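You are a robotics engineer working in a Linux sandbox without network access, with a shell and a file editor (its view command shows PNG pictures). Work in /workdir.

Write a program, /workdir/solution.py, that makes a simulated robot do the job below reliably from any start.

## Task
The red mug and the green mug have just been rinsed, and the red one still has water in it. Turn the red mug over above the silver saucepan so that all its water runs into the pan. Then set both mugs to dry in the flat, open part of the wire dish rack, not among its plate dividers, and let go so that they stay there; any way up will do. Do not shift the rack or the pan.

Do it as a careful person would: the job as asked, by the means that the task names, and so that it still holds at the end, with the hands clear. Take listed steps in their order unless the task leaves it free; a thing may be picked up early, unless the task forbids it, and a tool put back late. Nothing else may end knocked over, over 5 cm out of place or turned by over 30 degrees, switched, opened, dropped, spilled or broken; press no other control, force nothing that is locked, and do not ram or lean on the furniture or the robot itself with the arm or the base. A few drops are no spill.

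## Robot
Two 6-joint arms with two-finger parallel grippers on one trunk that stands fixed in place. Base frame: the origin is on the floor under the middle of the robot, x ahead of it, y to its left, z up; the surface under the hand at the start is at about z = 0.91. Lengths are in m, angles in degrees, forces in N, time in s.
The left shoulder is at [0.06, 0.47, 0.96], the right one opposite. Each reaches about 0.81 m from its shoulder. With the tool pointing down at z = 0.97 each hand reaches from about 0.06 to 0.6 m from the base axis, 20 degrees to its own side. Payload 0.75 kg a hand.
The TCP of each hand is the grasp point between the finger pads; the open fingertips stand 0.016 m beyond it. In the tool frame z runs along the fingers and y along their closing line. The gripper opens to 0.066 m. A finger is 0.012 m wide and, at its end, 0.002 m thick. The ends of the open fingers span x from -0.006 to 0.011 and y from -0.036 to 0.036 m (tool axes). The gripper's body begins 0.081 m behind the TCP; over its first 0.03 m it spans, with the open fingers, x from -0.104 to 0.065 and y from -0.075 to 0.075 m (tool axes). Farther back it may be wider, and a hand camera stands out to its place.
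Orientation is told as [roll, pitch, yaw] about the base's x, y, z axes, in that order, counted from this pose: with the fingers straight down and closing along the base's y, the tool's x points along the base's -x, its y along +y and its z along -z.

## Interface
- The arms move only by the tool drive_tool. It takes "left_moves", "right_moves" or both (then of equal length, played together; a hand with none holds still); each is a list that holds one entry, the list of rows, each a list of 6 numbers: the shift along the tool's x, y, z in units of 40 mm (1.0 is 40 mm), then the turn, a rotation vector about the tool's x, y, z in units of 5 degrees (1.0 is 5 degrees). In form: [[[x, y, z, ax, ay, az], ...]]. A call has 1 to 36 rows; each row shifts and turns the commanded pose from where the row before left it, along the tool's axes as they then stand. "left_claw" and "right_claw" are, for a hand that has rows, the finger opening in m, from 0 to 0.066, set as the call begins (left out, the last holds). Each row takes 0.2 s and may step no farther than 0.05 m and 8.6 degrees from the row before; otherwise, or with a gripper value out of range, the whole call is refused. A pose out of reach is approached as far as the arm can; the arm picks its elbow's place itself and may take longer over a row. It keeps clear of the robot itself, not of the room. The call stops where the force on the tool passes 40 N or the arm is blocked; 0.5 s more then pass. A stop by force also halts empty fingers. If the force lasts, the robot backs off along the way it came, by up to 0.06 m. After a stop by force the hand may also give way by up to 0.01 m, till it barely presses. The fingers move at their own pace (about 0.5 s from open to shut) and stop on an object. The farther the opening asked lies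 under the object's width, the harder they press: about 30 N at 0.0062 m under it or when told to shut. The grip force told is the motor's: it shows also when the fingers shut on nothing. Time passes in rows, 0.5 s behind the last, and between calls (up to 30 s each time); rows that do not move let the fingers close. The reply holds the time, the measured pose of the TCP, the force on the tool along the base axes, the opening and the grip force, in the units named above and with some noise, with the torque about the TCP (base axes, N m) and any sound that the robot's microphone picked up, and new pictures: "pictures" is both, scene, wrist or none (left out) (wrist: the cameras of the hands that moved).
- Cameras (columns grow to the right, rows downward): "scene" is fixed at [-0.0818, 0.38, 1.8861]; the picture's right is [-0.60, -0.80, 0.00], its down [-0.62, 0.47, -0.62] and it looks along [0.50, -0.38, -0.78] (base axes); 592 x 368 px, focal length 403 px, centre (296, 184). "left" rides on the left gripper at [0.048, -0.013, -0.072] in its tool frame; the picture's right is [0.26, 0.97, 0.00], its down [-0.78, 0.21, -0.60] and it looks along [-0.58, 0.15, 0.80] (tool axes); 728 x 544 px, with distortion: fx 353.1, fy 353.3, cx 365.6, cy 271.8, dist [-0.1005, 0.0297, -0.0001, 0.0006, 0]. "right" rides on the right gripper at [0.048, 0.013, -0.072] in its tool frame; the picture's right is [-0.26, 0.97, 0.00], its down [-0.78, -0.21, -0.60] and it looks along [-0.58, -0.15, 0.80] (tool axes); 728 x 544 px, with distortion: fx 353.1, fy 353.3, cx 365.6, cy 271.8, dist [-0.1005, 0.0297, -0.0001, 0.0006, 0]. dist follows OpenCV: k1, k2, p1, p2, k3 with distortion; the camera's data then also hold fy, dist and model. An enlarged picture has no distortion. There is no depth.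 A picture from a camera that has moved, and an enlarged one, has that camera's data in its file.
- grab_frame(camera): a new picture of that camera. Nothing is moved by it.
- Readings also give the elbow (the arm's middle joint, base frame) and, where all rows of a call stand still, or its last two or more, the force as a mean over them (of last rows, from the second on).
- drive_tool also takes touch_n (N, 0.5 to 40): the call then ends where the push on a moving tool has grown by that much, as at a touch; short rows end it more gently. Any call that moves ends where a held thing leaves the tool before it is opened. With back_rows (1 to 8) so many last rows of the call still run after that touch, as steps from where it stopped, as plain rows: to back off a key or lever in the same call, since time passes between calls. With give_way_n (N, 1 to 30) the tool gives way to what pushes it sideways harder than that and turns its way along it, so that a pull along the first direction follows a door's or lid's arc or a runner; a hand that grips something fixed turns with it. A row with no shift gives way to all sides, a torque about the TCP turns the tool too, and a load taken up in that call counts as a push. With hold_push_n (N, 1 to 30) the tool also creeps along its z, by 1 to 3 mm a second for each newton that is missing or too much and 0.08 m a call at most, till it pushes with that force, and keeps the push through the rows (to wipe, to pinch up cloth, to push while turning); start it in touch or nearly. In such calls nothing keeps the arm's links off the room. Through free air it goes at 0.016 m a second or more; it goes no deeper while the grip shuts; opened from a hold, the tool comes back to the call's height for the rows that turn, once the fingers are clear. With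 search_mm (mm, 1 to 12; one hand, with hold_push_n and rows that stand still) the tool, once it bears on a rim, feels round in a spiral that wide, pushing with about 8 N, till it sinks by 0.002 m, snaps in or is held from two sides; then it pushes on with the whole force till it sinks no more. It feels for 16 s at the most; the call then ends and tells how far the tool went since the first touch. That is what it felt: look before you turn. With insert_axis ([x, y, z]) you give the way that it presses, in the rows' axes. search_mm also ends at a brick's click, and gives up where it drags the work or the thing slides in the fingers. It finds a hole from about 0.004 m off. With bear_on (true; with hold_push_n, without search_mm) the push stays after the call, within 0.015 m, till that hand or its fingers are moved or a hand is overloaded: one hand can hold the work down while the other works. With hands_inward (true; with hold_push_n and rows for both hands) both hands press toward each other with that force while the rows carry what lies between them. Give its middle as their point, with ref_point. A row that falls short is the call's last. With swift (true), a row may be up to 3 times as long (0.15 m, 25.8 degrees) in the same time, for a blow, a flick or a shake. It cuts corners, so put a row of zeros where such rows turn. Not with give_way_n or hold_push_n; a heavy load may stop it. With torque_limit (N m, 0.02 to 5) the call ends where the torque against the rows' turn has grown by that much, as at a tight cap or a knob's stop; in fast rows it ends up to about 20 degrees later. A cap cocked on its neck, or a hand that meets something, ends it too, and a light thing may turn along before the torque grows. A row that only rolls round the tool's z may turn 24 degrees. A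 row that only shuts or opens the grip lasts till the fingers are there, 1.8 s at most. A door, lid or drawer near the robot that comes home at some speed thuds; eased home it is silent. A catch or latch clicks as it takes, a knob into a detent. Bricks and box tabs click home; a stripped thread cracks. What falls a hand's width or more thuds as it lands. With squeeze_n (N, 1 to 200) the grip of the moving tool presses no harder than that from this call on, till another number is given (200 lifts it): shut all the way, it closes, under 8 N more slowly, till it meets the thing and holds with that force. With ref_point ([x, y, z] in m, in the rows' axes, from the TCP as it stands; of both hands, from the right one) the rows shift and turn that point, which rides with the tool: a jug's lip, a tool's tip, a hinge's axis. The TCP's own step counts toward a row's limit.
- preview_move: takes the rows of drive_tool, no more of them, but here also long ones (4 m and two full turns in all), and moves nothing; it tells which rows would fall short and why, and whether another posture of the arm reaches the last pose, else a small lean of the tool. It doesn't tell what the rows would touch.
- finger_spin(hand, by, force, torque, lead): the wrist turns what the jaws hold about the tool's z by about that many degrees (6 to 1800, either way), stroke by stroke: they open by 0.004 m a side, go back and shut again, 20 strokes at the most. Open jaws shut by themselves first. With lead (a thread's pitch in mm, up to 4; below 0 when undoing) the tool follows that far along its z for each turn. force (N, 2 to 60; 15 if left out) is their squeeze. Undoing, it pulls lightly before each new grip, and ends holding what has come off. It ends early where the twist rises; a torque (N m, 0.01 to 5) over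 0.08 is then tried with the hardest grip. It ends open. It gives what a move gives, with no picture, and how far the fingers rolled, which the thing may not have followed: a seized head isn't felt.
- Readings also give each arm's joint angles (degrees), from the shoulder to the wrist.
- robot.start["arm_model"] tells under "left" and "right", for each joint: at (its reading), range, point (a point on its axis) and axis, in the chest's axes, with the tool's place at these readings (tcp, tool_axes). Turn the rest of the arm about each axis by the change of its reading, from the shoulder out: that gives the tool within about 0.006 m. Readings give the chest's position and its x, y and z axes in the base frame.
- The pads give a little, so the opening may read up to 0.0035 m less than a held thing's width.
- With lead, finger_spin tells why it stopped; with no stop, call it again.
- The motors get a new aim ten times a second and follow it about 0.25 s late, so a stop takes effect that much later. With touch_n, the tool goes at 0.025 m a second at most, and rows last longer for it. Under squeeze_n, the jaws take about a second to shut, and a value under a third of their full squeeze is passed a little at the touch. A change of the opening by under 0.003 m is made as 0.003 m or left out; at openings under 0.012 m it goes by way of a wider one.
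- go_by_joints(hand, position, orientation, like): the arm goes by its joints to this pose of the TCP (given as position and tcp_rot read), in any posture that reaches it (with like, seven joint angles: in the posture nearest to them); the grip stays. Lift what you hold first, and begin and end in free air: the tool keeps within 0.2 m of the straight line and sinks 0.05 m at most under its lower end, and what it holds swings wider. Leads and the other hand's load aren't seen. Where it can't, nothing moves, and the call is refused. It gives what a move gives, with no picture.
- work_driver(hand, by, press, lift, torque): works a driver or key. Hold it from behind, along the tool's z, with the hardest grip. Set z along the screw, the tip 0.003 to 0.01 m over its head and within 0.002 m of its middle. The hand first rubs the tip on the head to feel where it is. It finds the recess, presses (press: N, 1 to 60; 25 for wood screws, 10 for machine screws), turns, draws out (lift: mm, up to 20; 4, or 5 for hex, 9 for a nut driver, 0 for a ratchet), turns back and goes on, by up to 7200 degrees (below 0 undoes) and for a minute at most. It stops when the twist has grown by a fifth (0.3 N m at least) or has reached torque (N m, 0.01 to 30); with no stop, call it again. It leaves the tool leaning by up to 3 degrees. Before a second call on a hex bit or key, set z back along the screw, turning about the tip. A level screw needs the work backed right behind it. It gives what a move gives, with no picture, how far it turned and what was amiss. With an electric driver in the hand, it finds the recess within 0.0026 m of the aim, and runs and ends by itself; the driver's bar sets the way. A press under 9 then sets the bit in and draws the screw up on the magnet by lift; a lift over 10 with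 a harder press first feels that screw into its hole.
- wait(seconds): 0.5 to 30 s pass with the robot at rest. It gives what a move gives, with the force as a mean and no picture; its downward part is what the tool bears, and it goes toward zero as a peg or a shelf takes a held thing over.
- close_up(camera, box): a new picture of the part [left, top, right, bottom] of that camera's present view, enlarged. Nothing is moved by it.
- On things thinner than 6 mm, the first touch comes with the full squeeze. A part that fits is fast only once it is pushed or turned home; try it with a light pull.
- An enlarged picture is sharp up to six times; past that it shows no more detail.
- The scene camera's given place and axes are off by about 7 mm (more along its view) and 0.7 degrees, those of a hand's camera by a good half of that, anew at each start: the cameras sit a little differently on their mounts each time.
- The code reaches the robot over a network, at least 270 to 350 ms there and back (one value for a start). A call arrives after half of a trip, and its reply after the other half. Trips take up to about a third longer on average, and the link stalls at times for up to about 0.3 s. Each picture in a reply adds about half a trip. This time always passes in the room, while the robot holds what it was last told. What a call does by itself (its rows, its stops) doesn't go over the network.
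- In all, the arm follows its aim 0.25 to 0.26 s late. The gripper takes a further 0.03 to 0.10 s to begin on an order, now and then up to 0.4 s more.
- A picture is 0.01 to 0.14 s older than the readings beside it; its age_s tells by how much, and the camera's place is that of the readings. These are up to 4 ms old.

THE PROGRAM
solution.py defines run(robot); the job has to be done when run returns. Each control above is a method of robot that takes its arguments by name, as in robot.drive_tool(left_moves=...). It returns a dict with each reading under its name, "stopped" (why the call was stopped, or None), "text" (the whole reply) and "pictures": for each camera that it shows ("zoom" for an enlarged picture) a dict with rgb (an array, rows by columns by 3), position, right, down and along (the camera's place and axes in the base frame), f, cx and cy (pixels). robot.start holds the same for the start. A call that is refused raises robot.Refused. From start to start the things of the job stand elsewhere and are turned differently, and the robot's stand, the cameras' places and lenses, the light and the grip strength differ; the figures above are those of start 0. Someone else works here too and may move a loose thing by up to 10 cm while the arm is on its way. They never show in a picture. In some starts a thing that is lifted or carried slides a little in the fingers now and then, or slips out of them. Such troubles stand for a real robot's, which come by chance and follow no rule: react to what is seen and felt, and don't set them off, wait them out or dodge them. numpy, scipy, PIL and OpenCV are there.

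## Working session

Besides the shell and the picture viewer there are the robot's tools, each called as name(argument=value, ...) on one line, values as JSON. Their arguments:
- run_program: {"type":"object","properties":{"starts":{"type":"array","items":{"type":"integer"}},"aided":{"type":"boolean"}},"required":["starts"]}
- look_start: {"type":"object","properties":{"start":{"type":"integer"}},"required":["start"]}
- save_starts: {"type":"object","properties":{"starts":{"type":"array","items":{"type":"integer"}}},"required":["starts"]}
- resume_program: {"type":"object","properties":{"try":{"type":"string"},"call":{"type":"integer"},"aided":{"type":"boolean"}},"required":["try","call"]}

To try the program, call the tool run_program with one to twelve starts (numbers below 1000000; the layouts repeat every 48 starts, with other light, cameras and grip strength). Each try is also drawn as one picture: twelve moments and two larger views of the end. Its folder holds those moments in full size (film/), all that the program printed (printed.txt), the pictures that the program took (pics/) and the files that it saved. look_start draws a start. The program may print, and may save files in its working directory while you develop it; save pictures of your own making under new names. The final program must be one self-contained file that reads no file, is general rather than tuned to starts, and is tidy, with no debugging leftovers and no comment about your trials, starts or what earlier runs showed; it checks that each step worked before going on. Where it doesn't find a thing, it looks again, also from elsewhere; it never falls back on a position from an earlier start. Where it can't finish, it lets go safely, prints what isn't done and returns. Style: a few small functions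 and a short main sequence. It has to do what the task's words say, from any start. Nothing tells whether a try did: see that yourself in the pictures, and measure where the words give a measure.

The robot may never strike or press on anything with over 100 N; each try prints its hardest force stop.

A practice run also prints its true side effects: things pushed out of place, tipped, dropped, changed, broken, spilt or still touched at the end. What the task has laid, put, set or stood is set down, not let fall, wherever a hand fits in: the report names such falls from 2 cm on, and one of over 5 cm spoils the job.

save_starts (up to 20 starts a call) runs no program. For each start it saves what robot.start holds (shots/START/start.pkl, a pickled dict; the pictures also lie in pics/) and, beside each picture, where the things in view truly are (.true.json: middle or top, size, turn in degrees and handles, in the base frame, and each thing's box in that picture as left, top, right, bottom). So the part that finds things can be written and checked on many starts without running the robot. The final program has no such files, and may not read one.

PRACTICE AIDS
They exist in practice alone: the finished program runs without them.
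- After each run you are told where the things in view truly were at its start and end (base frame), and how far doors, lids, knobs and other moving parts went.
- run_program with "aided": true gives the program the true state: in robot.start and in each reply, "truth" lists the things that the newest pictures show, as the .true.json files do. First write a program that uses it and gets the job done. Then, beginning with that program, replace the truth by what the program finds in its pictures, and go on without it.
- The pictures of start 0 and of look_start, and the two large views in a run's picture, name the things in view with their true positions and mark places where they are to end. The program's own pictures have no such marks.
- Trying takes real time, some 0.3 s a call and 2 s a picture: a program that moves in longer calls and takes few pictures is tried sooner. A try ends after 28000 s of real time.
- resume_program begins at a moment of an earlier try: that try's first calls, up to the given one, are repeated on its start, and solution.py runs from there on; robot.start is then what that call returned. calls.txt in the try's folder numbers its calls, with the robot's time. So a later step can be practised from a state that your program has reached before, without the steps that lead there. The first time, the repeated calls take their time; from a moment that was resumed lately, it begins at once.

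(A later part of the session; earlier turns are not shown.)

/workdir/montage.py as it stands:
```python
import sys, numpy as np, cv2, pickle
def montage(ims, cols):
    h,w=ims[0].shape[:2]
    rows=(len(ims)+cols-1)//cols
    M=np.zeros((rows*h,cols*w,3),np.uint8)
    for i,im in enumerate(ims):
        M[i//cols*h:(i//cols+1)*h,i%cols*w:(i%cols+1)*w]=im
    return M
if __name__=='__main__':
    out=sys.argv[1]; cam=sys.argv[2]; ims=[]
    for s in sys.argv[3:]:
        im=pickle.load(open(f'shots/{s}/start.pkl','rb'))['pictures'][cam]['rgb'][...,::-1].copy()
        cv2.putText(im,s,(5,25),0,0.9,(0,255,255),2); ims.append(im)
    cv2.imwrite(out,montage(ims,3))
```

```bash
cd /workdir && cat src/c_arm.py src/d_plan.py
```

```text
# ---------------------------------------------------------------- arms
# Joints: base yaw, upper arm and forearm from the vertical, forearm roll, wrist bend, tool roll.
# Moving things are sets of balls (x, y, z, radius).

UPPER_ARM, FOREARM, HAND = 0.3059, 0.300, 0.1997
DOWN, FINGERTIP = turn("y", 180), np.array([0.0025, 0, 0.016])
JOINT_ENDS = np.array([174, 180, 360, 174, 125, 174])
ROW_UNITS = np.repeat([0.04, np.radians(5)], 3)
CARRY_HEIGHT = 0.155
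HAND_BALLS = np.array(
    [(0, side * y, z, r) for side in (-1, 1)
     for y, z, r in ((0.019, 0.009, 0.008), (0.022, -0.01, 0.013), (0.027, -0.033, 0.02), (0.03, -0.058, 0.027))]
    + [(0.005, y, -0.089, 0.028) for y in (-0.058, -0.02, 0.02, 0.058)]
    + [(0.054, -0.015, -0.085, 0.018), (0.054, 0.015, -0.085, 0.018), (-0.065, 0, -0.12, 0.03), (-0.095, 0, -0.12, 0.032),
       (0, 0, -0.14, 0.04), (0, 0, -0.2, 0.045)])
MUG_BALLS = np.array([(*point, 0.004) for z in (0.004, MUG_H - 0.004) for point in ring(0.035, z, np.arange(0, 360, 30))]
                     + [(0, 0, z, MUG_R) for z in (0.039, 0.056)] + [(*point, 0.007) for point in HANDLE[1:-1:2]])


def headroom(poses, balls):
    """The height of the lowest ball over the counter."""
    return (apply(poses, balls[:, :3])[..., 2] - balls[:, 3]).min(-1) - COUNTER


def forward(shoulder, joints):
    yaw, upper, fore, roll, bend, spin = np.moveaxis(joints, -1, 0)
    elbow = shift(*shoulder) @ turn("z", yaw) @ turn("y", upper) @ shift(z=UPPER_ARM) @ turn("y", fore - upper)
    return elbow @ shift(z=FOREARM) @ turn("z", roll) @ turn("y", bend) @ turn("z", spin) @ shift(z=HAND)


def inverse(shoulder, tool):
    """Joints for tool poses, and how far each is from the nearest limit (below 0: out of reach)."""
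    x, y, z = np.moveaxis(tool[..., :3, 3] - HAND * tool[..., :3, 2] - shoulder, -1, 0)
    out, far = np.hypot(x, y), np.sqrt(x * x + y * y + z * z)

    def corner(a, b, opposite):
        return np.degrees(np.arccos(np.clip((a * a + b * b - opposite ** 2) / (2 * a * b), -1, 1)))

    yaw = np.degrees(np.arctan2(y, x))
    upper = np.degrees(np.arctan2(out, z)) - corner(UPPER_ARM, far, FOREARM)
    elbow = 180 - corner(UPPER_ARM, FOREARM, far)
    wrist = turn("y", -upper - elbow) @ turn("z", -yaw) @ tool
    roll = np.degrees(np.arctan2(wrist[..., 1, 2], wrist[..., 0, 2]))
    spin = np.degrees(np.arctan2(wrist[..., 2, 1], -wrist[..., 2, 0]))
    bend = tilt(wrist)
    short = 300 * np.maximum(far - UPPER_ARM - FOREARM, 0)
    room = np.min([110 - np.abs(yaw), upper + 35, 78 - upper, (elbow - 10 - short) / 2, 140 - elbow,
                   172 - np.abs(roll), 172 - np.abs(spin), bend - 10, 124 - bend], 0)
    return np.stack([yaw, upper, upper + elbow, roll, bend, spin], -1), room


def raised(shoulder, tools, rise):
    """Tool poses lifted by `rise`, and drawn back where that would stretch the arm nearly straight."""
    wrists = tools[:, :3, 3] - HAND * tools[:, :3, 2] - shoulder
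    x, y, z = wrists.T
    allowed = np.sqrt(np.abs(np.maximum(norm(wrists, axis=1), 0.57) ** 2 - (z + rise) ** 2))
    back = np.maximum(1 - allowed / np.hypot(x, y), 0)
    return shift(-back * x, -back * y, rise) @ tools


def between(a, b, metres, degrees):
    """Poses from a (left out) straight to b, in steps no longer than these."""
    step = untwist(inv(a) @ b)
    count = max(1, int(np.ceil(max(norm(step[:3]) / metres, np.degrees(norm(step[3:])) / degrees))))
    return [a @ twist(step * (i + 1) / count) for i in range(count)]


class Arm:
    """`goal` is where the tool should be, `aim` what the soft joints are told for that, `tool` where it is.

    `load` names the mug in the hand, and `grasp` the tool's pose in that mug's frame.
    """

    def __init__(self, robot, side):
        self.robot, self.side, self.load, self.grasp = robot, side, None, None
        self.offset, self.bias = np.zeros(3), np.zeros(6)
        self.shoulder = np.add(robot.start["arm_model"][side]["point"][1], robot.start["chest position"])
        self.read(robot.start)
        self.goal = self.aim = self.tool
        self.mount = inv(self.tool) @ View(robot.start["pictures"][side]).pose
        self.gains = white_balance(robot.start["pictures"][side])
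        self.aside = self.joints(self.tool) + [np.copysign(80, self.shoulder[1]), 0, 0, 0, 0, 0]

    def read(self, reply):
        self.reply, self.width = reply, reply[self.side + "_gripper_width"]
        roll, pitch, yaw = reply[self.side + "_tcp_rot"]
        place = shift(*reply[self.side + "_position"] + self.offset)
        self.tool = place @ turn("z", yaw) @ turn("y", pitch) @ turn("x", roll) @ DOWN

    def correct(self, error):
        """Shift all that the arm knows of its own place."""
        self.offset, self.shoulder = self.offset + error, self.shoulder + error
        self.goal, self.aim, self.tool = shift(*error) @ [self.goal, self.aim, self.tool]

    def distance(self, pose):
        return apart(pose, shift(*self.shoulder))

    def joints(self, poses):
        return inverse(self.shoulder, np.asarray(poses))[0]

    def onward(self, poses):
        """The rest of a path, after the pose nearest to the tool."""
        nearest = norm((poses - self.tool) * [HAND, HAND, HAND, 1], axis=(1, 2)).argmin()
        return poses[min(nearest + 1, len(poses) - 1):]

    def drive(self, poses, metres, degrees, **options):
        """One run through the poses. Returns why it fell short, or None."""
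        path, joints = [self.aim], np.unwrap(self.joints([self.aim, *poses]), period=360, axis=0)[1:] + self.bias
        for pose in forward(self.shoulder, np.clip(joints, -JOINT_ENDS, JOINT_ENDS)):
            path += between(path[-1], pose, metres, degrees)
        rows = [(untwist(inv(a) @ b) / ROW_UNITS).tolist() for a, b in zip(path, path[1:])]
        for first in range(0, len(rows), 36):
            self.read(self.robot.drive_tool(**{self.side + "_moves": [rows[first:first + 36]]}, **options))
            self.aim = self.tool
            if self.reply["stopped"]:
                return self.reply["stopped"]
            if "out of reach" in self.reply["text"]:
                position, turned, like = (self.reply[self.side + key] for key in ("_position", "_tcp_rot", "_joint angles"))
                self.read(self.robot.go_by_joints(hand=self.side, position=position, orientation=turned, like=like))
                return "a pose is out of reach"
        self.aim = path[-1]

    def follow(self, poses, metres=0.03, degrees=6.0, claw=None):
        """Drive through the poses. A nearly straight arm misjudges force and reach, so there it tries again."""
        for _ in range(6):
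            stop = self.drive(poses, metres, degrees, **({} if claw is None else {self.side + "_claw": claw}))
            self.goal = self.tool if stop else poses[-1]
            if self.load and (self.width < 0.0015 or "left the tool" in str(stop)):
                self.load = None
                raise Setback("the mug is not in the fingers")
            if not stop:
                return
            if self.reply["stopped"] and np.diff(self.joints(self.tool))[1] > 50:
                break
            poses = self.onward(np.asarray(poses))
        raise Setback(stop)

    def trim(self):
        """Learn from the tool's lag how much the joints sag."""
        self.bias = np.clip(self.bias + 0.8 * (self.joints(self.goal) - self.joints(self.tool)), -6, 6)

    def settle(self, tolerance):
        for _ in range(3):
            if norm(self.goal[:3, 3] - self.tool[:3, 3]) > tolerance:
                self.trim()
                self.follow([self.goal] * 2)

    def swing(self, target, claw=None):
        """Go joint by joint, above everything on the counter and without swaying a held mug."""
        a, b = self.joints([self.goal, target])
        poses = forward(self.shoulder, np.linspace(a, b, int(np.abs(b - a).max() / 4) + 2))
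        if self.load and not fallen(self.goal @ inv(self.grasp)):
            axes = poses[:, :3, :3] @ self.grasp[2, :3]
            for pose, axis, wanted in zip(poses, axes, np.linspace(axes[0], axes[-1], len(axes))):
                wrist = pose[:3, 3] - HAND * pose[:3, 2]
                pose[:3, :3] = Rotation.align_vectors([wanted], [axis])[0].as_matrix() @ pose[:3, :3]
                pose[:3, 3] = wrist + HAND * pose[:3, 2]
        room = np.minimum(headroom(poses, HAND_BALLS), headroom(poses @ inv(self.grasp), MUG_BALLS) if self.load else 1)
        self.follow([*raised(self.shoulder, poses, np.maximum(CARRY_HEIGHT - room, 0)), target], claw=claw)

    def park(self):
        if not self.load and np.abs(self.joints(self.goal) - self.aside).max() > 5:
            self.swing(forward(self.shoulder, self.aside))

    def look(self):
        return View(self.robot.grab_frame(camera=self.side)["pictures"][self.side], self.gains, self.offset)


# ---------------------------------------------------------------- planning
# A plan is rated by its margins (0 is the limit, 1 is comfortable) and a cost. Standing things are solid under their top.

CELL, CORNER = 0.005, np.array([0.1, -0.6, COUNTER])


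def top_surface(name):
    if name == RACK:
        dividers = np.vstack([segment([-0.167, y, 0.099], [0.101, y, 0.099], 0.003) for y in np.arange(-0.003, 0.1, 0.003)])
        return np.vstack([dividers, wire_points(0.003)[0] + [0, 0, 0.002]])
    radius, height, handle = (PAN_R, PAN_H, PAN_HANDLE) if name == PAN else (MUG_R, MUG_H, HANDLE)
    profile = np.vstack([segment([0, 0, height], [radius, 0, height], 0.003), segment([radius, 0, height], [radius, 0, 0], 0.003)])
    body = apply(turn("z", np.arange(0, 360, 2)), profile).reshape(-1, 3)
    bar = [segment(a, b, 0.003) + [0.004, y, 0.005] for a, b in zip(handle, handle[1:]) for y in np.linspace(-0.008, 0.008, 5)]
    return np.vstack([body, *bar])


def distance_field(places, but):
    """The distance to the nearest thing but one, on a grid over the counter; below 0 inside them."""
    top = np.zeros((190, 240))
    for name in places.keys() - {but}:
        points = apply(places[name], top_surface(name)) - CORNER
        points = points[points[:, 2] > RACK_FLOOR + 0.01]
        cells = np.clip(np.round(points[:, :2] / CELL).astype(int), 0, np.array(top.shape) - 1)
        np.maximum.at(top, tuple(cells.T), points[:, 2])
    solid = np.arange(50) * CELL < top[..., None]
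    return (distance_transform_edt(~solid) - distance_transform_edt(solid)) * CELL


def gap(field, poses, balls):
    cells = np.moveaxis((apply(poses, balls[:, :3]) - CORNER) / CELL, -1, 0)
    return (map_coordinates(field, cells, order=1, mode="nearest") - balls[:, 3]).min(-1)


def optimise(rate, bounds, count, needed=0.0):
    """The best parameters within `bounds`; None if they don't keep the `needed` margin."""
    def judge(trials):
        margins, cost = rate(*trials.T[..., None])
        least = np.stack([margin.min(1) for margin in margins], 1)
        return np.where(least > 0, np.exp(-2 * np.abs(least)), 3 - 8 * least).sum(1) + cost[:, 0], least

    best = breed(lambda trials: judge(trials)[0], bounds, count)
    return best if judge(best[None])[1].min() > needed else None


def reach_margins(arm, tools):
    joints, room = inverse(arm.shoulder, tools)
    return [room / 10, (60 - np.abs(np.diff(joints, axis=-2)).max(-1)) / 20]


def moving_margins(arm, field, tools, mugs):
    """The hand keeps clear of everything, and the mug comes no nearer to things than it is."""
    hand, mug = np.minimum(gap(field, tools, HAND_BALLS), headroom(tools, HAND_BALLS)), gap(field, mugs, MUG_BALLS)
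    return reach_margins(arm, tools) + [(hand - 0.006) / 0.015, (mug - np.minimum(mug[..., :1], 0.02) + 0.01) / 0.008]


def bearing(arm, pose):
    return np.degrees(np.arctan2(pose[..., 1, 3] - arm.shoulder[1], pose[..., 0, 3] - arm.shoulder[0]))


def plan_look(arm, target, distance, aside):
    """A tool pose whose camera sees the target from above, clear of the fingers."""
    def pose(azimuth, slant, far):
        sight = shift(*target[:3, 3] + [0, 0, 0.055]) @ turn("z", bearing(arm, target) + azimuth) @ turn("y", -slant)
        return sight @ shift(z=far * distance) @ turn("y", -14) @ DOWN @ turn("z", 90) @ inv(arm.mount)

    def rate(azimuth, slant, far):
        tools = pose(azimuth, slant, far)
        margins = [inverse(arm.shoulder, tools)[1] / 10, (headroom(tools, HAND_BALLS) - CARRY_HEIGHT) / 0.02]
        return margins, ((azimuth - aside) / 30) ** 2 + ((slant - 25) / 40) ** 2 + 4 * (far - 1) ** 2

    best = optimise(rate, [(-50, 50), (15, 75), (0.8, 3)], 300)
    if best is None:
        raise Setback(f"the {arm.side} hand gets no view of that place")
    return pose(*best)


def pinch(azimuth, side, lean):
    """The tool in a mug's frame, pinching the wall at the rim and leaning along it."""
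    tip = shift(0.00022 * lean, np.sign(side) * 0.036, MUG_H - 0.035 + 0.0004 * np.abs(lean))
    return turn("z", azimuth) @ tip @ turn("y", -lean) @ DOWN @ shift(*-FINGERTIP)


def way_in(grasp):
    """Tool poses in the mug's frame, from a distance at which the camera sees the whole rim down to the pinch."""
    return shift(z=[0.033, 0.027, 0.011, 0]) @ grasp @ shift(z=[-0.065, -0.025, 0, 0])


def way_up(arm, spot, back, low_pitch=0.0, high_pitch=0.0):
    """Mug poses from a spot to carrying height; drawing back and pitching the mug keep far spots in reach."""
    rise = np.linspace(0, 1, 7)
    pitch = low_pitch + (high_pitch - low_pitch) * np.minimum(1.5 * rise, 1)
    height = (COUNTER + CARRY_HEIGHT - spot[..., 2, 3]) * rise + MUG_R * np.sin(np.radians(pitch))
    facing = upright(spot[..., 0, 3], spot[..., 1, 3], bearing(arm, spot), spot[..., 2, 3])
    return facing @ shift(-back * rise ** 2, 0, height) @ turn("y", -pitch) @ inv(facing) @ spot


class Putting:
    """Standing a held mug within ranges of x and y in `frame`: near the place `wish`, and in reach of the arm `taker`."""

    def __init__(self, arm, field, frame, ranges, wish, taker=None):
        self.arm, self.field, self.frame, self.wish, self.taker = arm, field, frame, wish, taker
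        self.bounds = [*ranges, (-170, 170), (0, 0.12), (0, 15), (0, 30)]

    def path(self, grasp, x, y, azimuth, *way):
        spot = self.frame @ shift(x, y)
        yaw = bearing(self.arm, spot) + azimuth - heading(grasp @ DOWN)
        return way_up(self.arm, upright(spot[..., 0, 3], spot[..., 1, 3], yaw, spot[..., 2, 3]), *way)[..., ::-1, :, :]

    def rate(self, grasp, x, y, azimuth, back, low_pitch, high_pitch):
        mugs = self.path(grasp, x, y, azimuth, back, low_pitch, high_pitch)
        margins = [(gap(self.field, mugs, MUG_BALLS) - 0.006) / 0.01, (gap(self.field, mugs @ grasp, HAND_BALLS) - 0.006) / 0.015]
        cost = 3 * apart(mugs[:, -1:], self.wish) + 3 * back + low_pitch / 40 + high_pitch / 200
        if self.taker:
            cost += np.exp((self.taker.distance(mugs[:, -1:]) - 0.66) / 0.02)
        return margins + reach_margins(self.arm, mugs @ grasp), cost


class Pouring:
    """Turning a held mug over, with its lowest lip away from the fingers and above the pan's middle."""
    bounds = [(-200, 200), (-150, 150), (0, 150), (-20, 60), (0, 0.15)]

    def __init__(self, arm, field, pan):
        self.arm, self.field, self.pan = arm, field, pan

    def path(self, grasp, azimuth, swerve, first_lip, last_lip, back):
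        part = np.linspace(0, 1, 16)
        ahead = heading(grasp @ DOWN)
        side = np.sign((turn("z", -ahead) @ grasp)[..., 1, 3])
        lip = ahead - side * (first_lip + (last_lip - first_lip) * part)
        short = back * np.interp(part, [0.1, 0.35, 0.55], [1, 0.2, 0])
        mugs = (upright(*self.pan[:2, 3], bearing(self.arm, self.pan)) @ shift(-short) @ turn("z", azimuth + swerve * part)
                @ shift(-0.01) @ turn("y", 145 * part) @ shift(-MUG_R, 0, -MUG_H) @ turn("z", -lip))
        floor = np.interp(part, [0, 0.3], [CARRY_HEIGHT, PAN_H + 0.04])
        return shift(z=np.maximum(floor - headroom(mugs, MUG_BALLS), CARRY_HEIGHT - headroom(mugs @ grasp, HAND_BALLS))) @ mugs

    def rate(self, grasp, *columns):
        mugs = self.path(grasp, *columns)
        rim = ring(MUG_R, MUG_H, np.arange(0, 360, 10))
        heights = apply(mugs[:, 4:12], rim)[..., 2]
        lips = rim[heights.argmin(-1)]
        fingers = (norm(lips - grasp[..., :3, 3], axis=-1) - 0.05) / 0.015
        handle = (norm(lips - HANDLE[0], axis=-1) - 0.018) / 0.012
        travel = np.abs(np.diff(self.arm.joints(mugs @ grasp), axis=1)).max(-1).sum(1, keepdims=True)
        drop = heights.min(-1).mean(1, keepdims=True) - COUNTER - PAN_H
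        return reach_margins(self.arm, mugs @ grasp) + [fingers, handle], 8 * drop + travel / 400 + 2 * columns[-1]


def pinch_bounds(mug):
    return [(-170, 170), (-1, 1), (-42, 42) if fallen(mug) else (0, 35)]


def rate_pinch(arm, field, mugs, azimuth, side, lean):
    """The grasp for these parameters, and its margins on the way in and while it moves the mug along `mugs`."""
    mug = mugs[..., :1, :, :]
    grasp = pinch(bearing(arm, mug) + azimuth - heading(mug), side, lean)
    from_handle = np.abs(wrap(heading(grasp @ DOWN) + np.sign(side) * (90 + lean / 3))) - 35 - np.abs(lean) / 3
    tools = np.concatenate([mug @ way_in(grasp), mugs @ grasp], -3)
    return grasp, [from_handle / 15, *moving_margins(arm, field, tools, mugs)]


def plan_grasp(mug, use):
    """A pinch that also serves the use, and how to lift; best away from the counter's edge. None if there is none."""
    def rate(azimuth, side, lean, back, pitch, *rest):
        grasp, margins = rate_pinch(use.arm, use.field, way_up(use.arm, mug, back, 0, pitch), azimuth, side, lean)
        more, cost = use.rate(grasp, *rest)
        return more + margins, cost + 3 * back + pitch / 100 + (lean / 60) ** 2 - 8 * (mug @ grasp - mug)[..., 0, 3]

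    best = optimise(rate, pinch_bounds(mug) + [(0, 0.12), (0, 20)] + use.bounds, 1500)
    return None if best is None else (rate_pinch(use.arm, use.field, mug[None], *best[:3])[0][0], *best[3:5])


def plan_drag(mug, use):
    """How open fingers astride a fallen mug can drag it to where its rim is free, within the ranges of `use`.

    Returns the tool's way down in the mug's frame and the mug's poses on the counter; None if there is no way.
    """
    middle, part = mug @ shift(z=MUG_H / 2), np.linspace(0, 1, 9)
    start = upright(*middle[:2, 3], heading(mug @ turn("y", -90)), middle[2, 3])

    def drag(x, y, yaw, flip, lean):
        tool = start @ turn("z", 180 * (flip > 0)) @ shift(z=0.02) @ turn("y", lean) @ DOWN @ shift(z=-0.016)
        slides = shift((x - start[0, 3]) * part, (y - start[1, 3]) * part) @ start @ turn("z", yaw * part) @ inv(start)
        return inv(mug) @ tool @ shift(z=[-0.1, -0.05, -0.025, 0]), slides @ mug

    def rate(x, y, yaw, flip, lean, *pinching):
        way, mugs = drag(x, y, yaw, flip, lean)
        margins = moving_margins(use.arm, use.field, np.concatenate([mug @ way, mugs @ way[:, -1:]], 1), mugs)
        margins += rate_pinch(use.arm, use.field, mugs[:, -1:], *pinching)[1]
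        return margins, (yaw / 200) ** 2 + 3 * apart(upright(x, y), start) + (lean / 40) ** 2 - 3 * x

    best = optimise(rate, [np.add(use.bounds[0], [0.02, 0.04]), use.bounds[1], (-150, 150), (-1, 1), (-30, 30), *pinch_bounds(mug)], 1500)
    return None if best is None else drag(*best[:5])


def plan_path(use, needed):
    """The held mug's poses for this use, from carrying height on. None if the grasp doesn't allow it."""
    best = optimise(partial(use.rate, use.arm.grasp), use.bounds, 600, needed)
    return None if best is None else use.path(use.arm.grasp, *best)
```

```bash
cd /workdir && cat src/e_kitchen.py src/f_job.py; cat dev/tail.py
```

```text
# ---------------------------------------------------------------- keeping track of things

Finder = namedtuple("Finder", "search locate size height")
FINDERS = {RACK: Finder(search_rack, locate_rack, 0.26, 0.05), PAN: Finder(search_pan, locate_pan, 0.26, PAN_H),
           RED: Finder(partial(search_mug, name=RED), partial(locate_mug, name=RED), 0.15, MUG_H),
           GREEN: Finder(partial(search_mug, name=GREEN), partial(locate_mug, name=GREEN), 0.15, MUG_H)}
WIDE, OPEN, RELEASED = 0.066, 0.042, 0.03


class Kitchen:
    """The arms, where things stand now and stood at first as the scene camera sees it, and where each mug goes next."""

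    def __init__(self, robot):
        self.robot, self.places, self.first, self.stood = robot, {}, {}, set()
        self.bound_for = {RED: PAN, GREEN: RACK}
        self.arms = [Arm(robot, "left"), Arm(robot, "right")]
        self.camera, self.gains = View(robot.start["pictures"]["scene"]), white_balance(robot.start["pictures"]["scene"])

    def arms_for(self, place):
        return sorted(self.arms, key=lambda arm: arm.distance(place))

    def park(self, but=None):
        for arm in self.arms:
            if arm is not but:
                arm.park()

    def close_up(self, name, near):
        size, half = self.camera.rgb.shape[1::-1], FINDERS[name].size * self.camera.scale(near)
        middle = np.clip(self.camera.project(near[:3, 3] + [0, 0, 0.06]), 0, size)
        box = np.clip([middle - half, middle + half], 0, size).astype(int).ravel().tolist()
        return View(self.robot.close_up(camera="scene", box=box)["pictures"]["zoom"], self.gains)

    def hand_view(self, arm, near, distance, aside=0):
        self.park(but=arm)
        arm.swing(plan_look(arm, near, distance, aside), claw=OPEN)
        return arm.look()

    def views(self, name):
        """Views that may show the thing, each with where and how widely to search it; the likeliest first."""
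        self.park()
        last = [self.places[name]] if name in self.places else []
        for near in last:
            yield self.close_up(name, near), near, 0.11
        overview = View(self.robot.grab_frame(camera="scene")["pictures"]["scene"], self.gains)
        for guess in peaks(*FINDERS[name].search(overview, upright(0.55, 0), 0.42), 4, 0.1):
            yield self.close_up(name, guess), guess, 0.07
        for near in last + [upright(x, side * y) for side in (1, -1) for x, y in ((0.38, 0.15), (0.65, 0.15), (0.5, 0.38))]:
            yield self.hand_view(self.arms_for(near)[0], near, 0.36, random.uniform(-30, 30)), near, 0.2

    def in_rack(self, pose, middle, half_x, half_y):
        return (np.abs((inv(self.places[RACK]) @ pose)[:2, 3] - [0, middle]) < [half_x, half_y]).all()

    def locate(self, name, view, near, span):
        """The thing's pose, standing on the counter or the rack's floor; None if this view doesn't show it."""
        pose = FINDERS[name].locate(view, near, span)
        if pose is None:
            return None
        raised = name in (RED, GREEN) and self.in_rack(onto_plane(view, pose, MUG_H, COUNTER), 0, 0.2, 0.15)
        return onto_plane(view, pose, FINDERS[name].height, COUNTER + RACK_FLOOR * raised)

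    def find(self, name):
        for view in self.views(name):
            pose = self.locate(name, *view)
            if pose is not None:
                self.places[name] = pose
                self.first.setdefault(name, pose)
                return pose
        raise Setback(f"the {name} is not to be seen")

    def glance(self, name):
        """Whether the scene camera, with the arms where they are, sees that a thing has been moved."""
        seen = self.locate(name, self.close_up(name, self.places[name]), self.places[name], 0.11)
        moved = seen is not None and apart(seen, self.places[name]) > 0.015
        if moved:
            self.places[name] = seen
        return moved

    def inspect(self, arm, name):
        """Look at a mug from close by, where its handle shows best."""
        place = self.places[name]
        for aside in (fallen(place) * random.uniform(-30, 30), random.uniform(-40, 40)):
            seen = self.locate(name, self.hand_view(arm, place, 0.27, aside), place, 0.12)
            if seen is not None:
                self.places[name] = seen if apart(seen, place) > 0.04 else turned_like(place, seen)
                return
        raise Setback(f"the {name} is not where it was")

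    def align(self, arm):
        """Tie an arm's readings to the scene camera's by a look at the rack."""
        rack = self.places[RACK]
        for aside in (0, 25, -25):
            seen = track_rack(self.hand_view(arm, rack @ shift(0, RACK_FLAT / 2), 0.36, aside), rack)
            if seen is not None:
                return arm.correct((rack @ inv(seen) @ arm.tool - arm.tool)[:3, 3])
        raise Setback(f"the {arm.side} hand's camera doesn't see the rack")

    def holder(self, name):
        return next((arm for arm in self.arms if arm.load == name), None)

    def in_flat_part(self, mug):
        return self.in_rack(mug @ shift(z=MUG_H / 2), RACK_FLAT, 0.18, 0.055)

    def racked(self, name):
        """Look whether the mug is in the rack's flat part; one that fell there has yet to be set down."""
        return self.in_flat_part(self.find(name)) and name in self.stood

    def next_use(self, arm, name):
        field = distance_field(self.places, name)
        if self.bound_for[name] == PAN:
            return Pouring(arm, field, self.places[PAN])
        flat = self.places[RACK] @ shift(0, RACK_FLAT, RACK_FLOOR)
        return Putting(arm, field, flat, [(-0.15, 0.15), (-0.03, 0.03)], upright(flat[0, 3], arm.shoulder[1]))

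    def passing(self, arm, name):
        """Standing a mug for another grasp, on the strip of counter where the mugs stood at first."""
        x, y = np.array([self.first[thing][:2, 3] for thing in (RED, GREEN, PAN)]).T
        ranges, goal = [(x[:2].min(), x[:2].max() + 0.02), (y.min(), y.max())], self.places[self.bound_for[name]]
        wish = upright(ranges[0][1], np.clip(goal[1, 3], -0.05, 0.05))
        return Putting(arm, distance_field(self.places, name), upright(0, 0), ranges, wish, self.arms_for(goal)[0])


# ---------------------------------------------------------------- handling the mugs

def confirm(name, expected, seen, within):
    """The pose at which a mug was seen, if that is about where it was expected. A lying one's ends may look alike."""
    if seen is not None and seen[:3, 2] @ expected[:3, 2] < 0:
        seen = flipped(seen)
    if seen is None or apart(seen @ shift(z=MUG_H), expected @ shift(z=MUG_H)) > within:
        raise Setback(f"the {name} has been moved")
    return turned_like(seen, expected)


def approach(arm, name, mug, way, claw):
    """Go along the way toward a mug, all but the last step, steering by the hand's camera. Returns the mug's pose."""
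    arm.swing(mug @ way[0], claw=claw)
    arm.settle(0.005)
    mug = confirm(name, mug, locate_mug(arm.look(), mug, 0.04, name), 0.035)
    for stage in way[1:-1]:
        arm.follow([mug @ stage], metres=0.015)
        arm.settle(0.004)
        seen, share = fit_mug(arm.look(), name, [mug], [0.008, 0.008, 0.008, 2, 2, 0.01])
        mug = confirm(name, mug, seen if share > 0.12 else None, 0.012)
    return mug


def measure_grasp(arm):
    """Look how the mug sits in the fingers, which keep to one spot of its rim. Returns how far it has slid."""
    starts = np.vstack([arm.tool @ turn("y", [0, -12, 12, -24, 24]) @ inv(arm.grasp) @ shift(z=-sunk) for sunk in (0, 0.016)])
    mug, share = fit_mug(arm.look(), arm.load, starts, [0.006, 0.006, 0.006, 6, 6, 0.01])
    if share < 0.12:
        return 0.0
    grasp = inv(mug) @ arm.tool
    spots = [np.degrees(np.arctan2(pose[1, 3], pose[0, 3])) for pose in (arm.grasp, grasp)]
    arm.grasp = turn("z", spots[0] - spots[1]) @ grasp
    return norm(apply(mug, MUG_BALLS[:, :3]) - apply(starts[0], MUG_BALLS[:, :3]), axis=1).max()


def pick_up(arm, name, mug, grasp, back, pitch):
    mug = approach(arm, name, mug, way_in(grasp), OPEN)
    arm.follow([mug @ grasp], metres=0.008)
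    arm.settle(0.002)
    arm.load, arm.grasp = name, grasp
    arm.follow([arm.goal] * 5, claw=0.0)
    lift = way_up(arm, mug, back, 0, pitch)
    arm.follow(lift[1:] @ grasp, metres=0.008)
    measure_grasp(arm)
    if not fallen(mug) and apply(arm.grasp, FINGERTIP)[0, 2] > MUG_H - 0.007:
        put_down(arm, lift[::-1])
        raise Setback("the mug slid to the fingertips and was put back")


def drag(arm, name, way, mugs):
    sag = arm.bias
    lower(arm, approach(arm, name, mugs[0], way, WIDE) @ way[-1])
    try:
        arm.follow(mugs[1:] @ inv(mugs[0]) @ arm.goal, metres=0.006, degrees=3)
    finally:
        arm.bias = sag
        arm.follow([shift(z=0.06) @ arm.goal])
    return mugs[-1]


def fetch(kitchen, name):
    """Pick a mug up with a grasp that serves its next use or, failing that, with one to pass it on. Returns the arm."""
    near, far = kitchen.arms_for(kitchen.places[kitchen.bound_for[name]])
    kitchen.inspect(near, name)
    for arm, use in ((near, kitchen.next_use), (near, kitchen.passing), (far, kitchen.passing)):
        plan = plan_grasp(kitchen.places[name], use(arm, name))
        if plan is not None:
            kitchen.park(but=arm)
            kitchen.stood.discard(name)
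            pick_up(arm, name, kitchen.places[name], *plan)
            return arm
    for arm in (near, far) if fallen(kitchen.places[name]) else ():
        plan = plan_drag(kitchen.places[name], kitchen.passing(arm, name))
        if plan is not None:
            kitchen.park(but=arm)
            kitchen.places[name] = drag(arm, name, *plan)
            raise Setback(f"the fallen {name} had to be turned first")
    raise Setback(f"no hand can take the {name}")


def bring(kitchen, arm, use, needed=-0.3):
    """Carry the held mug to where its use begins; plan anew if it slid or a thing was moved meanwhile.

    Returns the mug's path from there, or None if there is none with the `needed` margin.
    """
    for _ in range(3):
        path = plan_path(use(arm, arm.load), needed)
        if path is None:
            break
        arm.swing(path[0] @ arm.grasp)
        arm.settle(0.005)
        moved = [kitchen.glance(name) for name in FINDERS if name != arm.load]
        if measure_grasp(arm) < 0.012 and not any(moved):
            break
    return path


def pour(arm, path):
    tools = path @ arm.grasp
    try:
        for part in np.array_split(tools[1:], 5):
            arm.follow(part, degrees=2.5)
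            arm.trim()
        arm.robot.wait(seconds=2)
        measure_grasp(arm)
        if tilt(arm.tool @ inv(arm.grasp)) < 115:
            raise Setback("the mug has not turned over")
    finally:
        way_back = arm.onward(tools[::-1])
        for first in range(0, len(way_back), 5):
            arm.follow(way_back[first:first + 5])
            arm.trim()


def lower(arm, spot):
    """Let the tool down toward `spot` in small steps, till it stays behind because the mug is borne."""
    for height in np.arange(0.015, -0.06, -0.006):
        before = arm.tool[2, 3]
        arm.follow([shift(z=height) @ spot], metres=0.004)
        sunk, behind = before - arm.tool[2, 3], arm.tool[2, 3] - arm.aim[2, 3]
        if sunk <= 0.003 < behind or arm.reply[arm.side + "_wrist_force"][2] > 19:
            break
        if sunk > 0.003:
            arm.trim()
    if abs(arm.tool[2, 3] - spot[2, 3]) > 0.018:
        raise Setback("the mug is not borne where it should be")


def put_down(arm, path):
    tools, sag = path @ arm.grasp, arm.bias
    try:
        arm.follow(tools[1:-1], metres=0.015)
        arm.settle(0.004)
        lower(arm, tools[-1])
        arm.load, arm.bias = None, np.zeros(6)
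        arm.follow([arm.tool] * 4, claw=RELEASED)
    finally:
        arm.bias = sag
        arm.follow(arm.onward(tools[::-1]), metres=0.02)


def set_down(kitchen, arm, path=None):
    """Stand the held mug at the end of the path, or else on the counter, and see that it stands."""
    name = arm.load
    path = bring(kitchen, arm, kitchen.passing) if path is None else path
    if path is None:
        raise Setback(f"the {name} can't be set down")
    put_down(arm, path)
    kitchen.places[name] = path[-1]
    kitchen.stood.add(name)
    kitchen.find(name)


# ---------------------------------------------------------------- the job

def survey(kitchen):
    """find the rack, the saucepan and the mugs"""
    for name in FINDERS:
        kitchen.find(name)
    for arm in kitchen.arms:
        kitchen.align(arm)


def empty_red_mug(kitchen):
    """pour the red mug's water into the saucepan"""
    if not kitchen.holder(RED) and fallen(kitchen.find(RED)):
        print("Not done: the red mug has fallen over, and what it held is spilt")
    else:
        arm = kitchen.holder(RED) or fetch(kitchen, RED)
        path = bring(kitchen, arm, kitchen.next_use)
        if path is None:
            set_down(kitchen, arm)
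            raise Setback("pouring needs another grasp")
        pour(arm, path)
    kitchen.bound_for[RED] = RACK


def rack_mugs(kitchen):
    """stand both mugs in the flat part of the rack"""
    held = [arm.load for arm in kitchen.arms if arm.load]
    for name in held + sorted([GREEN, RED], key=lambda name: (kitchen.in_flat_part(kitchen.places[name]), fallen(kitchen.places[name]))):
        if kitchen.holder(name) or not kitchen.racked(name):
            arm = kitchen.holder(name) or fetch(kitchen, name)
            margin = -0.3 if arm is kitchen.arms_for(kitchen.places[RACK])[0] else 0.5
            set_down(kitchen, arm, bring(kitchen, arm, kitchen.next_use, margin))
    kitchen.find(RACK)
    if not all(kitchen.racked(name) for name in (RED, GREEN)):
        raise Setback("a mug is not yet in the flat part of the rack")


def clear_hands(kitchen):
    """put everything down and take the hands away"""
    for arm in kitchen.arms:
        if arm.load:
            set_down(kitchen, arm)
    kitchen.park()


def persist(step, kitchen):
    for _ in range(14):
        try:
            step(kitchen)
            return True
        except (Setback, kitchen.robot.Refused) as setback:
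            print("Setback:", setback)
    return False


def run(robot):
    kitchen, steps = Kitchen(robot), [survey, empty_red_mug, rack_mugs]
    while steps and persist(steps[0], kitchen):
        steps.pop(0)
    if not persist(clear_hands, kitchen):
        steps.append(clear_hands)
    for step in steps:
        print("Not done:", step.__doc__)


import pickle,builtins,time,traceback
_out=open('out.txt','w')
LOG=[]
def now(): return next((r['t'] for n,k,r in LOG[::-1] if 't' in r),0)
def print(*a,**k): builtins.print(f'[{len(LOG)-1} {now():.0f}]',*a,file=_out,flush=True,**k)
np.set_printoptions(suppress=True,linewidth=200,precision=3)
def d6(A,B):
    s=untwist(inv(A)@B); return np.r_[s[:3]*1000,np.degrees(s[3:])].round(1)
def pz(T): return None if T is None else f'({T[0,3]:.3f} {T[1,3]:.3f} {T[2,3]:.3f} h{heading(T):.0f} t{tilt(T):.0f})'
def TRUTH(name,T):
    tr=next((r['truth'] for n,k,r in LOG[::-1] if r.get('truth')),None)
    if not tr or T is None: return ''
    if name==RACK: c=[upright(*o['top'][:2],o['yaw'])@shift(0,0.083) for o in tr if o['name']=='dish rack' and 'top' in o]; return 'T'+pz(c[0]) if c else ''
    if name==PAN: c=[upright(*o['centre'][:2],o['yaw'])@shift(-0.0825) for o in tr if o['name']=='saucepan']; return 'T'+pz(c[0]) if c else ''
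    c=sorted([o for o in tr if o['name']=='mug'],key=lambda o:norm(np.array(o['centre'])-apply(T,[0.019,0,0.047])[0]))
    if not c: return ''
    o=c[0]
    if o['tilt']>45: return f"T{o['centre']} yaw{o['yaw']} tilt{o['tilt']} mine {apply(T,[0.019,0,0.0475])[0]} axis {heading(T@turn('y',-90)):.0f}"
    return 'T'+pz(upright(*o['centre'][:2],o['yaw'],o['centre'][2]-0.0475)@shift(-0.019))+f" tilt{o['tilt']}"
class Proxy:
    def __init__(s,r): s.r=r; s.start=r.start; s.Refused=r.Refused; LOG.append(('start',{},r.start))
    def __getattr__(s,n):
        def call(**k):
            r=getattr(s.r,n)(**k); LOG.append((n,k,r))
            if 'sound' in r['text'] or 'heard' in r['text']: print('SOUND',[l for l in r['text'].split('\n') if 'sound' in l or 'heard' in l])
            if r.get('stopped') or 'out of reach' in r['text']: print('STOP',r.get('stopped'),[l[:150] for l in r['text'].split('\n') if 'reach' in l])
            return r
        return call
def trace(owner,name,after=None,before=None):
    f=globals()[name] if owner is None else getattr(owner,name)
    def g(*a,**k):
        if before: before(*a,**k)
        r=f(*a,**k)
        if after: after(r,*a,**k)
        return r
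    if owner is None: globals()[name]=g
    else: setattr(owner,name,g)
N={}
def _fo(r,*a):
    r=(0,round(r[1]/a[0].scale(a[3]@shift(z=MUG_H))),round(r[2]/a[0].scale(a[3]@shift(z=MUG_H))))
    if r[1]>=N.get('m',(0,0))[0]: N['m']=r[1:]
def note():
    s=' '.join(f'{k}={v}' for k,v in N.items()); N.clear(); return s
trace(None,'fit_outline',_fo)
trace(None,'fit_rack',lambda r,*a:N.update(rack=round(float(r[0]),2)))
trace(None,'search_pan',lambda r,*a:N.update(pan=round(float(r[1].max()),2),at=r[0][r[1].argmax()][:2,3]))
trace(Kitchen,'locate',lambda r,s,name,v,near,span:print('locate',name,span,pz(r),TRUTH(name,r if r is not None else near),note()))
trace(Arm,'correct',lambda r,s,e:print('align',s.side,(e*1000).round(),note()))
trace(None,'confirm',None,lambda name,e,s,w:print('  confirm',None if s is None else ((s@shift(z=MUG_H)-e@shift(z=MUG_H))[:3,3]*1000).round(1),pz(s),note()))
def tip(g):
    g=turn('z',-heading(g@DOWN))@g; p=apply(g,[0.0025,0,0.016])[0]; return f'tip(lean {np.degrees(np.arctan2(g[0,2],-g[2,2])):.0f} t {p[0]*1000:.1f} r {p[1]*1000:.1f} z {p[2]*1000:.1f})'
def _mg0(arm): N['old']=arm.grasp
def _mg(r,arm):
    old=N.pop('old'); m=arm.tool@inv(arm.grasp); print('  grasp slid %.1f'%(r*1000),tip(old),tip(arm.grasp),'w',arm.width,pz(m),TRUTH(arm.load,m),note())
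trace(None,'measure_grasp',_mg,_mg0)
_optimise=optimise
def optimise(rate,bounds,count,needed=0.0):
    best=_optimise(rate,bounds,count,-99); margins,cost=rate(*best[:,None,None]); least=np.array([m.min() for m in margins])
    if len(bounds)>3: print('plan',least.round(1),best.round(2),'%.2f'%cost[0,0])
    return best if least.min()>needed else None
trace(None,'lower',lambda r,arm,spot:print('  lowered',((arm.tool-spot)[:3,3]*1000).round(1),((arm.tool-arm.aim)[:3,3]*1000).round(1),arm.reply[arm.side+'_wrist_force'],pz(arm.tool@inv(arm.grasp)) if arm.load else ''))
for _n in ('pick_up','pour','put_down','drag'): trace(None,_n,None,lambda arm,*a,_n=_n:print('==',_n,arm.side))
_run=run
def run(robot):
    t=time.process_time()
    try: globals().get('experiment',_run)(Proxy(robot))
    except Exception: print(traceback.format_exc()); raise
    finally: print('END cpu %.0f'%(time.process_time()-t)); pickle.dump(LOG,open('log.pkl','wb'))
```

```bash
cd /workdir && ls dev && cat dev/t_neg.py dev/t_plan.py dev/ed.py dev/lib.py | head -150; grep -h "locate dish" runs/03[789]_*/out.txt | sed 's/.*rack=//' | cut -d' ' -f1 | sort | uniq -c
```

```text
base.py
ed.py
err.pkl
exp_grip.py
exp_slip.py
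hand.pkl
hook.py
kin0.py
l_calls.py
l_cast.py
l_edge.py
l_force.py
l_grasp.py
l_lay.py
l_lower.py
l_lying.py
l_pics.py
l_slide.py
l_slips.py
l_stop.py
l_tip.py
lib.py
m1.py
m2.py
pan.pkl
rk.py
survey.pkl
t_appr.py
t_coarse.py
t_drag.py
t_err.py
t_fallplan.py
t_fill.py
t_grasp.py
t_grasp2.py
t_grasp3.py
t_grasp4.py
t_hand.py
t_hand2.py
t_hook.py
t_left.py
t_loc.py
t_lying.py
t_neg.py
t_pan.py
t_pan2.py
t_pan3.py
t_ph.py
t_plan.py
t_plan2.py
t_pour.py
t_rack.py
t_rack2.py
t_reg.py
t_ridge.py
t_rk.py
t_rk2.py
t_rk3.py
t_rk4.py
t_rk5.py
t_slid.py
t_sole.py
t_wb.py
t_wb2.py
tail.py
viz.py
x_cap.py
x_deep.py
x_drop.py
x_go.py
x_hook.py
x_resume.py
exec(open('/workdir/dev/lib.py').read())
D=pickle.load(open('dev/survey.pkl','rb'))
for s,d in D.items():
    tr=d['truth']; o=[]
    for c in('red','green'):
        for key,v in(('z',View(d['zooms'][3])),('h',View(d['lrack']))):
            P,S=search_mug(v,c,upright(0.7,0.2),0.35); S[norm(P[:,:2,3]-tr[c][:2,3],axis=1)<0.12]=0
            T=P[S.argmax()]; T2,m,n=fit_mug(v,c,T,[0.02,0.02,0.02,3,3,0.01]); o.append(f'{c[0]}{key} {S.max():.2f} {m}/{n}')
    o.append('||')
    if d['zend'] is not None:
      for t in d['tend']:
        if t['name']=='mug' and t['centre'][2]>0.97 and t['centre'][1]>-0.3:
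            P0=upright(*t['centre'][:2],t['yaw'],COUNTER+RACK_FLOOR)@shift(-0.019)
            for key in('zend','lend'):
                v=View(d[key]); r=[]
                for c in('red','green'):
                    P,S=search_mug(v,c,P0,0.05); T,m,n=fit_mug(v,c,P[S.argmax()],[0.02,0.02,0.02,3,3,0.01]); r.append((S.max(),c,m,n,T))
                sc,c,m,n,T=max(r,key=lambda x:x[0]); T,_=aim_handle(v,c,onto_plane(v,T,MUG_H,P0[2,3])); o.append(f'{c[0]}{key[0]} {sc:.2f} {m}/{n} {diff(T,P0)[[0,1,3]]}')
    print(s,*o,sep=' | ')
exec(open('/workdir/dev/lib.py').read())
np.set_printoptions(precision=2)
class R: pass
import os; PIV=float(os.environ.get("PIV",0))
_optimise=optimise
def optimise(rate,bounds,count,needed=0.0):
    global LEAST,BEST
    best=_optimise(rate,bounds,count,-99); margins,cost=rate(*best[:,None,None]); LEAST=min(m.min() for m in margins); BEST=best
    return best if LEAST>needed else None
for s in map(int,sys.argv[1:]):
    r=R(); r.start=pickle.load(open(f'shots/{s}/start.pkl','rb')); K=Kitchen(r); L,Rt=K.arms
    K.places=start_truth(s); K.first=dict(K.places); o=[]; t=time.time()
    p=plan_grasp(K.places[RED],K.next_use(Rt,RED)); o.append(f'pour {LEAST:.1f} lift {BEST[3]:.2f} {BEST[4]:.0f} in {(K.places[RED]@p[0]-K.places[RED])[0,3]/.036:.1f} back {BEST[-1]:.2f}' if p else 'none')
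    if p is None: print(s,o); continue
    Rt.grasp=p[0]@shift(*FINGERTIP)@turn("y",PIV)@shift(*-FINGERTIP); plan_path(K.next_use(Rt,RED),-0.3); o.append(f'{LEAST:.1f}')
    def put(arm,name,uses):
        for use in uses:
            path=plan_path(use(arm,name),0.5 if arm is Rt and use==K.next_use else -0.3); o.append(f'{use.__name__[:4]} {LEAST:.1f}')
            if path is not None: K.places[name]=upright(*path[-1][:2,3],heading(path[-1]),use(arm,name).frame[2,3]); o.append(f'@{path[-1][0,3]:.2f},{path[-1][1,3]:.2f} b{BEST[3]:.2f}'); return
    K.bound_for[RED]=RACK; put(Rt,RED,[K.next_use,K.passing])
    for name in [GREEN,RED,GREEN,RED]:
        if K.in_flat_part(K.places[name]): continue
        arms=sorted(K.arms,key=lambda arm:norm(arm.shoulder-K.places[RACK][:3,3])); o.append('| '+name[0])
        for use,arm in [(K.next_use,arms[0]),(K.passing,arms[0]),(K.passing,arms[1])]:
            p=plan_grasp(K.places[name],use(arm,name)); o.append(f'{arm.side[0]}-{use.__name__[:4]} {LEAST:.1f}')
            if p is not None: o.append(f'b{BEST[3]:.2f} in {(K.places[name]@p[0]-K.places[name])[0,3]/.036:.1f}'); arm.grasp=p[0]; put(arm,name,[K.next_use,K.passing]); break
    print(s,*o,'OK' if K.in_flat_part(K.places[RED]) and K.in_flat_part(K.places[GREEN]) else 'FAIL','%.0fs'%(time.time()-t),flush=True)
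import glob
def sub(old,new):
    hits=[p for p in sorted(glob.glob('/workdir/src/*.py')) if old in open(p).read()]
    assert len(hits)==1 and open(hits[0]).read().count(old)==1,(hits,old)
    s=open(hits[0]).read(); open(hits[0],'w').write(s.replace(old,new))
import glob,sys,pickle,json,time
sys.path.insert(0,'/workdir')
from montage import montage
for _f in sorted(glob.glob('/workdir/src/*.py')): exec(compile(open(_f).read(),_f,'exec'))
np.set_printoptions(suppress=True,linewidth=200,precision=3)
def load(path):
    d=json.load(open(path.replace('.png','.json')))
    d={k:(np.array(v,float) if isinstance(v,list) else v) for k,v in d.items()}
    d['rgb']=cv2.imread(path)[...,::-1].copy(); return d
def canvas(v,k=1): return cv2.resize(v.rgb[...,::-1].astype(np.uint8),None,fx=k,fy=k,interpolation=cv2.INTER_CUBIC)
def dots(im,v,P,col=(0,255,255),k=1,r=1):
    for u in (v.project(P)+0.5)*k-0.5:
        if (np.abs(u)<5000).all(): cv2.circle(im,tuple((u*16).astype(int)),int(16*r),col,-1,cv2.LINE_AA,4)
def draw_mug(im,v,T,k=1,col=(0,255,255)):
    dots(im,v,apply(T,mug_outline(apply(inv(T),v.eye)[0])[0]),col,k,0.7); dots(im,v,apply(T,HANDLE),(255,255,0),k,1.5)
def true_things(T):
    out={}
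    mugs=sorted([o for o in T if o['name']=='mug' and o['centre'][1]>-0.4],key=lambda o:o['centre'][1])
    for c,o in zip((RED,GREEN),mugs): out[c]=upright(*o['centre'][:2],o['yaw'])@shift(-0.019)
    for o in T:
        if o['name']=='saucepan': out[PAN]=upright(*o['centre'][:2],o['yaw'])@shift(-0.0825)
        if o['name']=='dish rack' and 'top' in o: out[RACK]=upright(*o['top'][:2],o['yaw'])@shift(0,0.083)
    return out
def start_truth(s):
    T=[]
    for k in (s,s%48,s%48+48):
        try: T=json.load(open(f'/workdir/shots/{k}/pics/000_scene.true.json'))['things']
        except FileNotFoundError: continue
        t=true_things(T)
        if len(t)==4: return t
    return t
def diff(A,B): return np.round(np.r_[(A[:3,3]-B[:3,3])*1000,wrap(heading(A)-heading(B))]).astype(int)
      1 0.09
      3 0.1
     19 0.11
     17 0.12
     13 0.13
     11 0.14
     26 0.15
     17 0.16
     11 0.17
      6 0.18
      2 0.19
      3 0.2
      1 0.21
      2 0.22
      2 0.23
      1 0.24
      1 0.25
      2 0.26
      2 0.27
      2 0.29
      1 0.31
      1 0.34
      1 0.35
      2 0.36
      6 0.38
     13 0.39
      2 0.4
      2 0.42
      3 0.43
      1 0.44
      3 0.49
      3 0.5
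      1 0.51
      2 0.52
      3 0.53
      5 0.54
      6 0.55
      5 0.56
      3 0.57
      5 0.58
      3 0.59
      3 0.6
     12 0.61
      7 0.62
     11 0.63
      9 0.64
      7 0.65
     10 0.66
     11 0.67
     14 0.68
     11 0.69
      2 0.7
      7 0.71
      6 0.72
      2 0.73
     10 0.74
      9 0.75
      2 0.76
      5 0.77
     10 0.78
     13 0.79
      7 0.8
     10 0.81
      5 0.82
      1 0.83
      1 0.84
```

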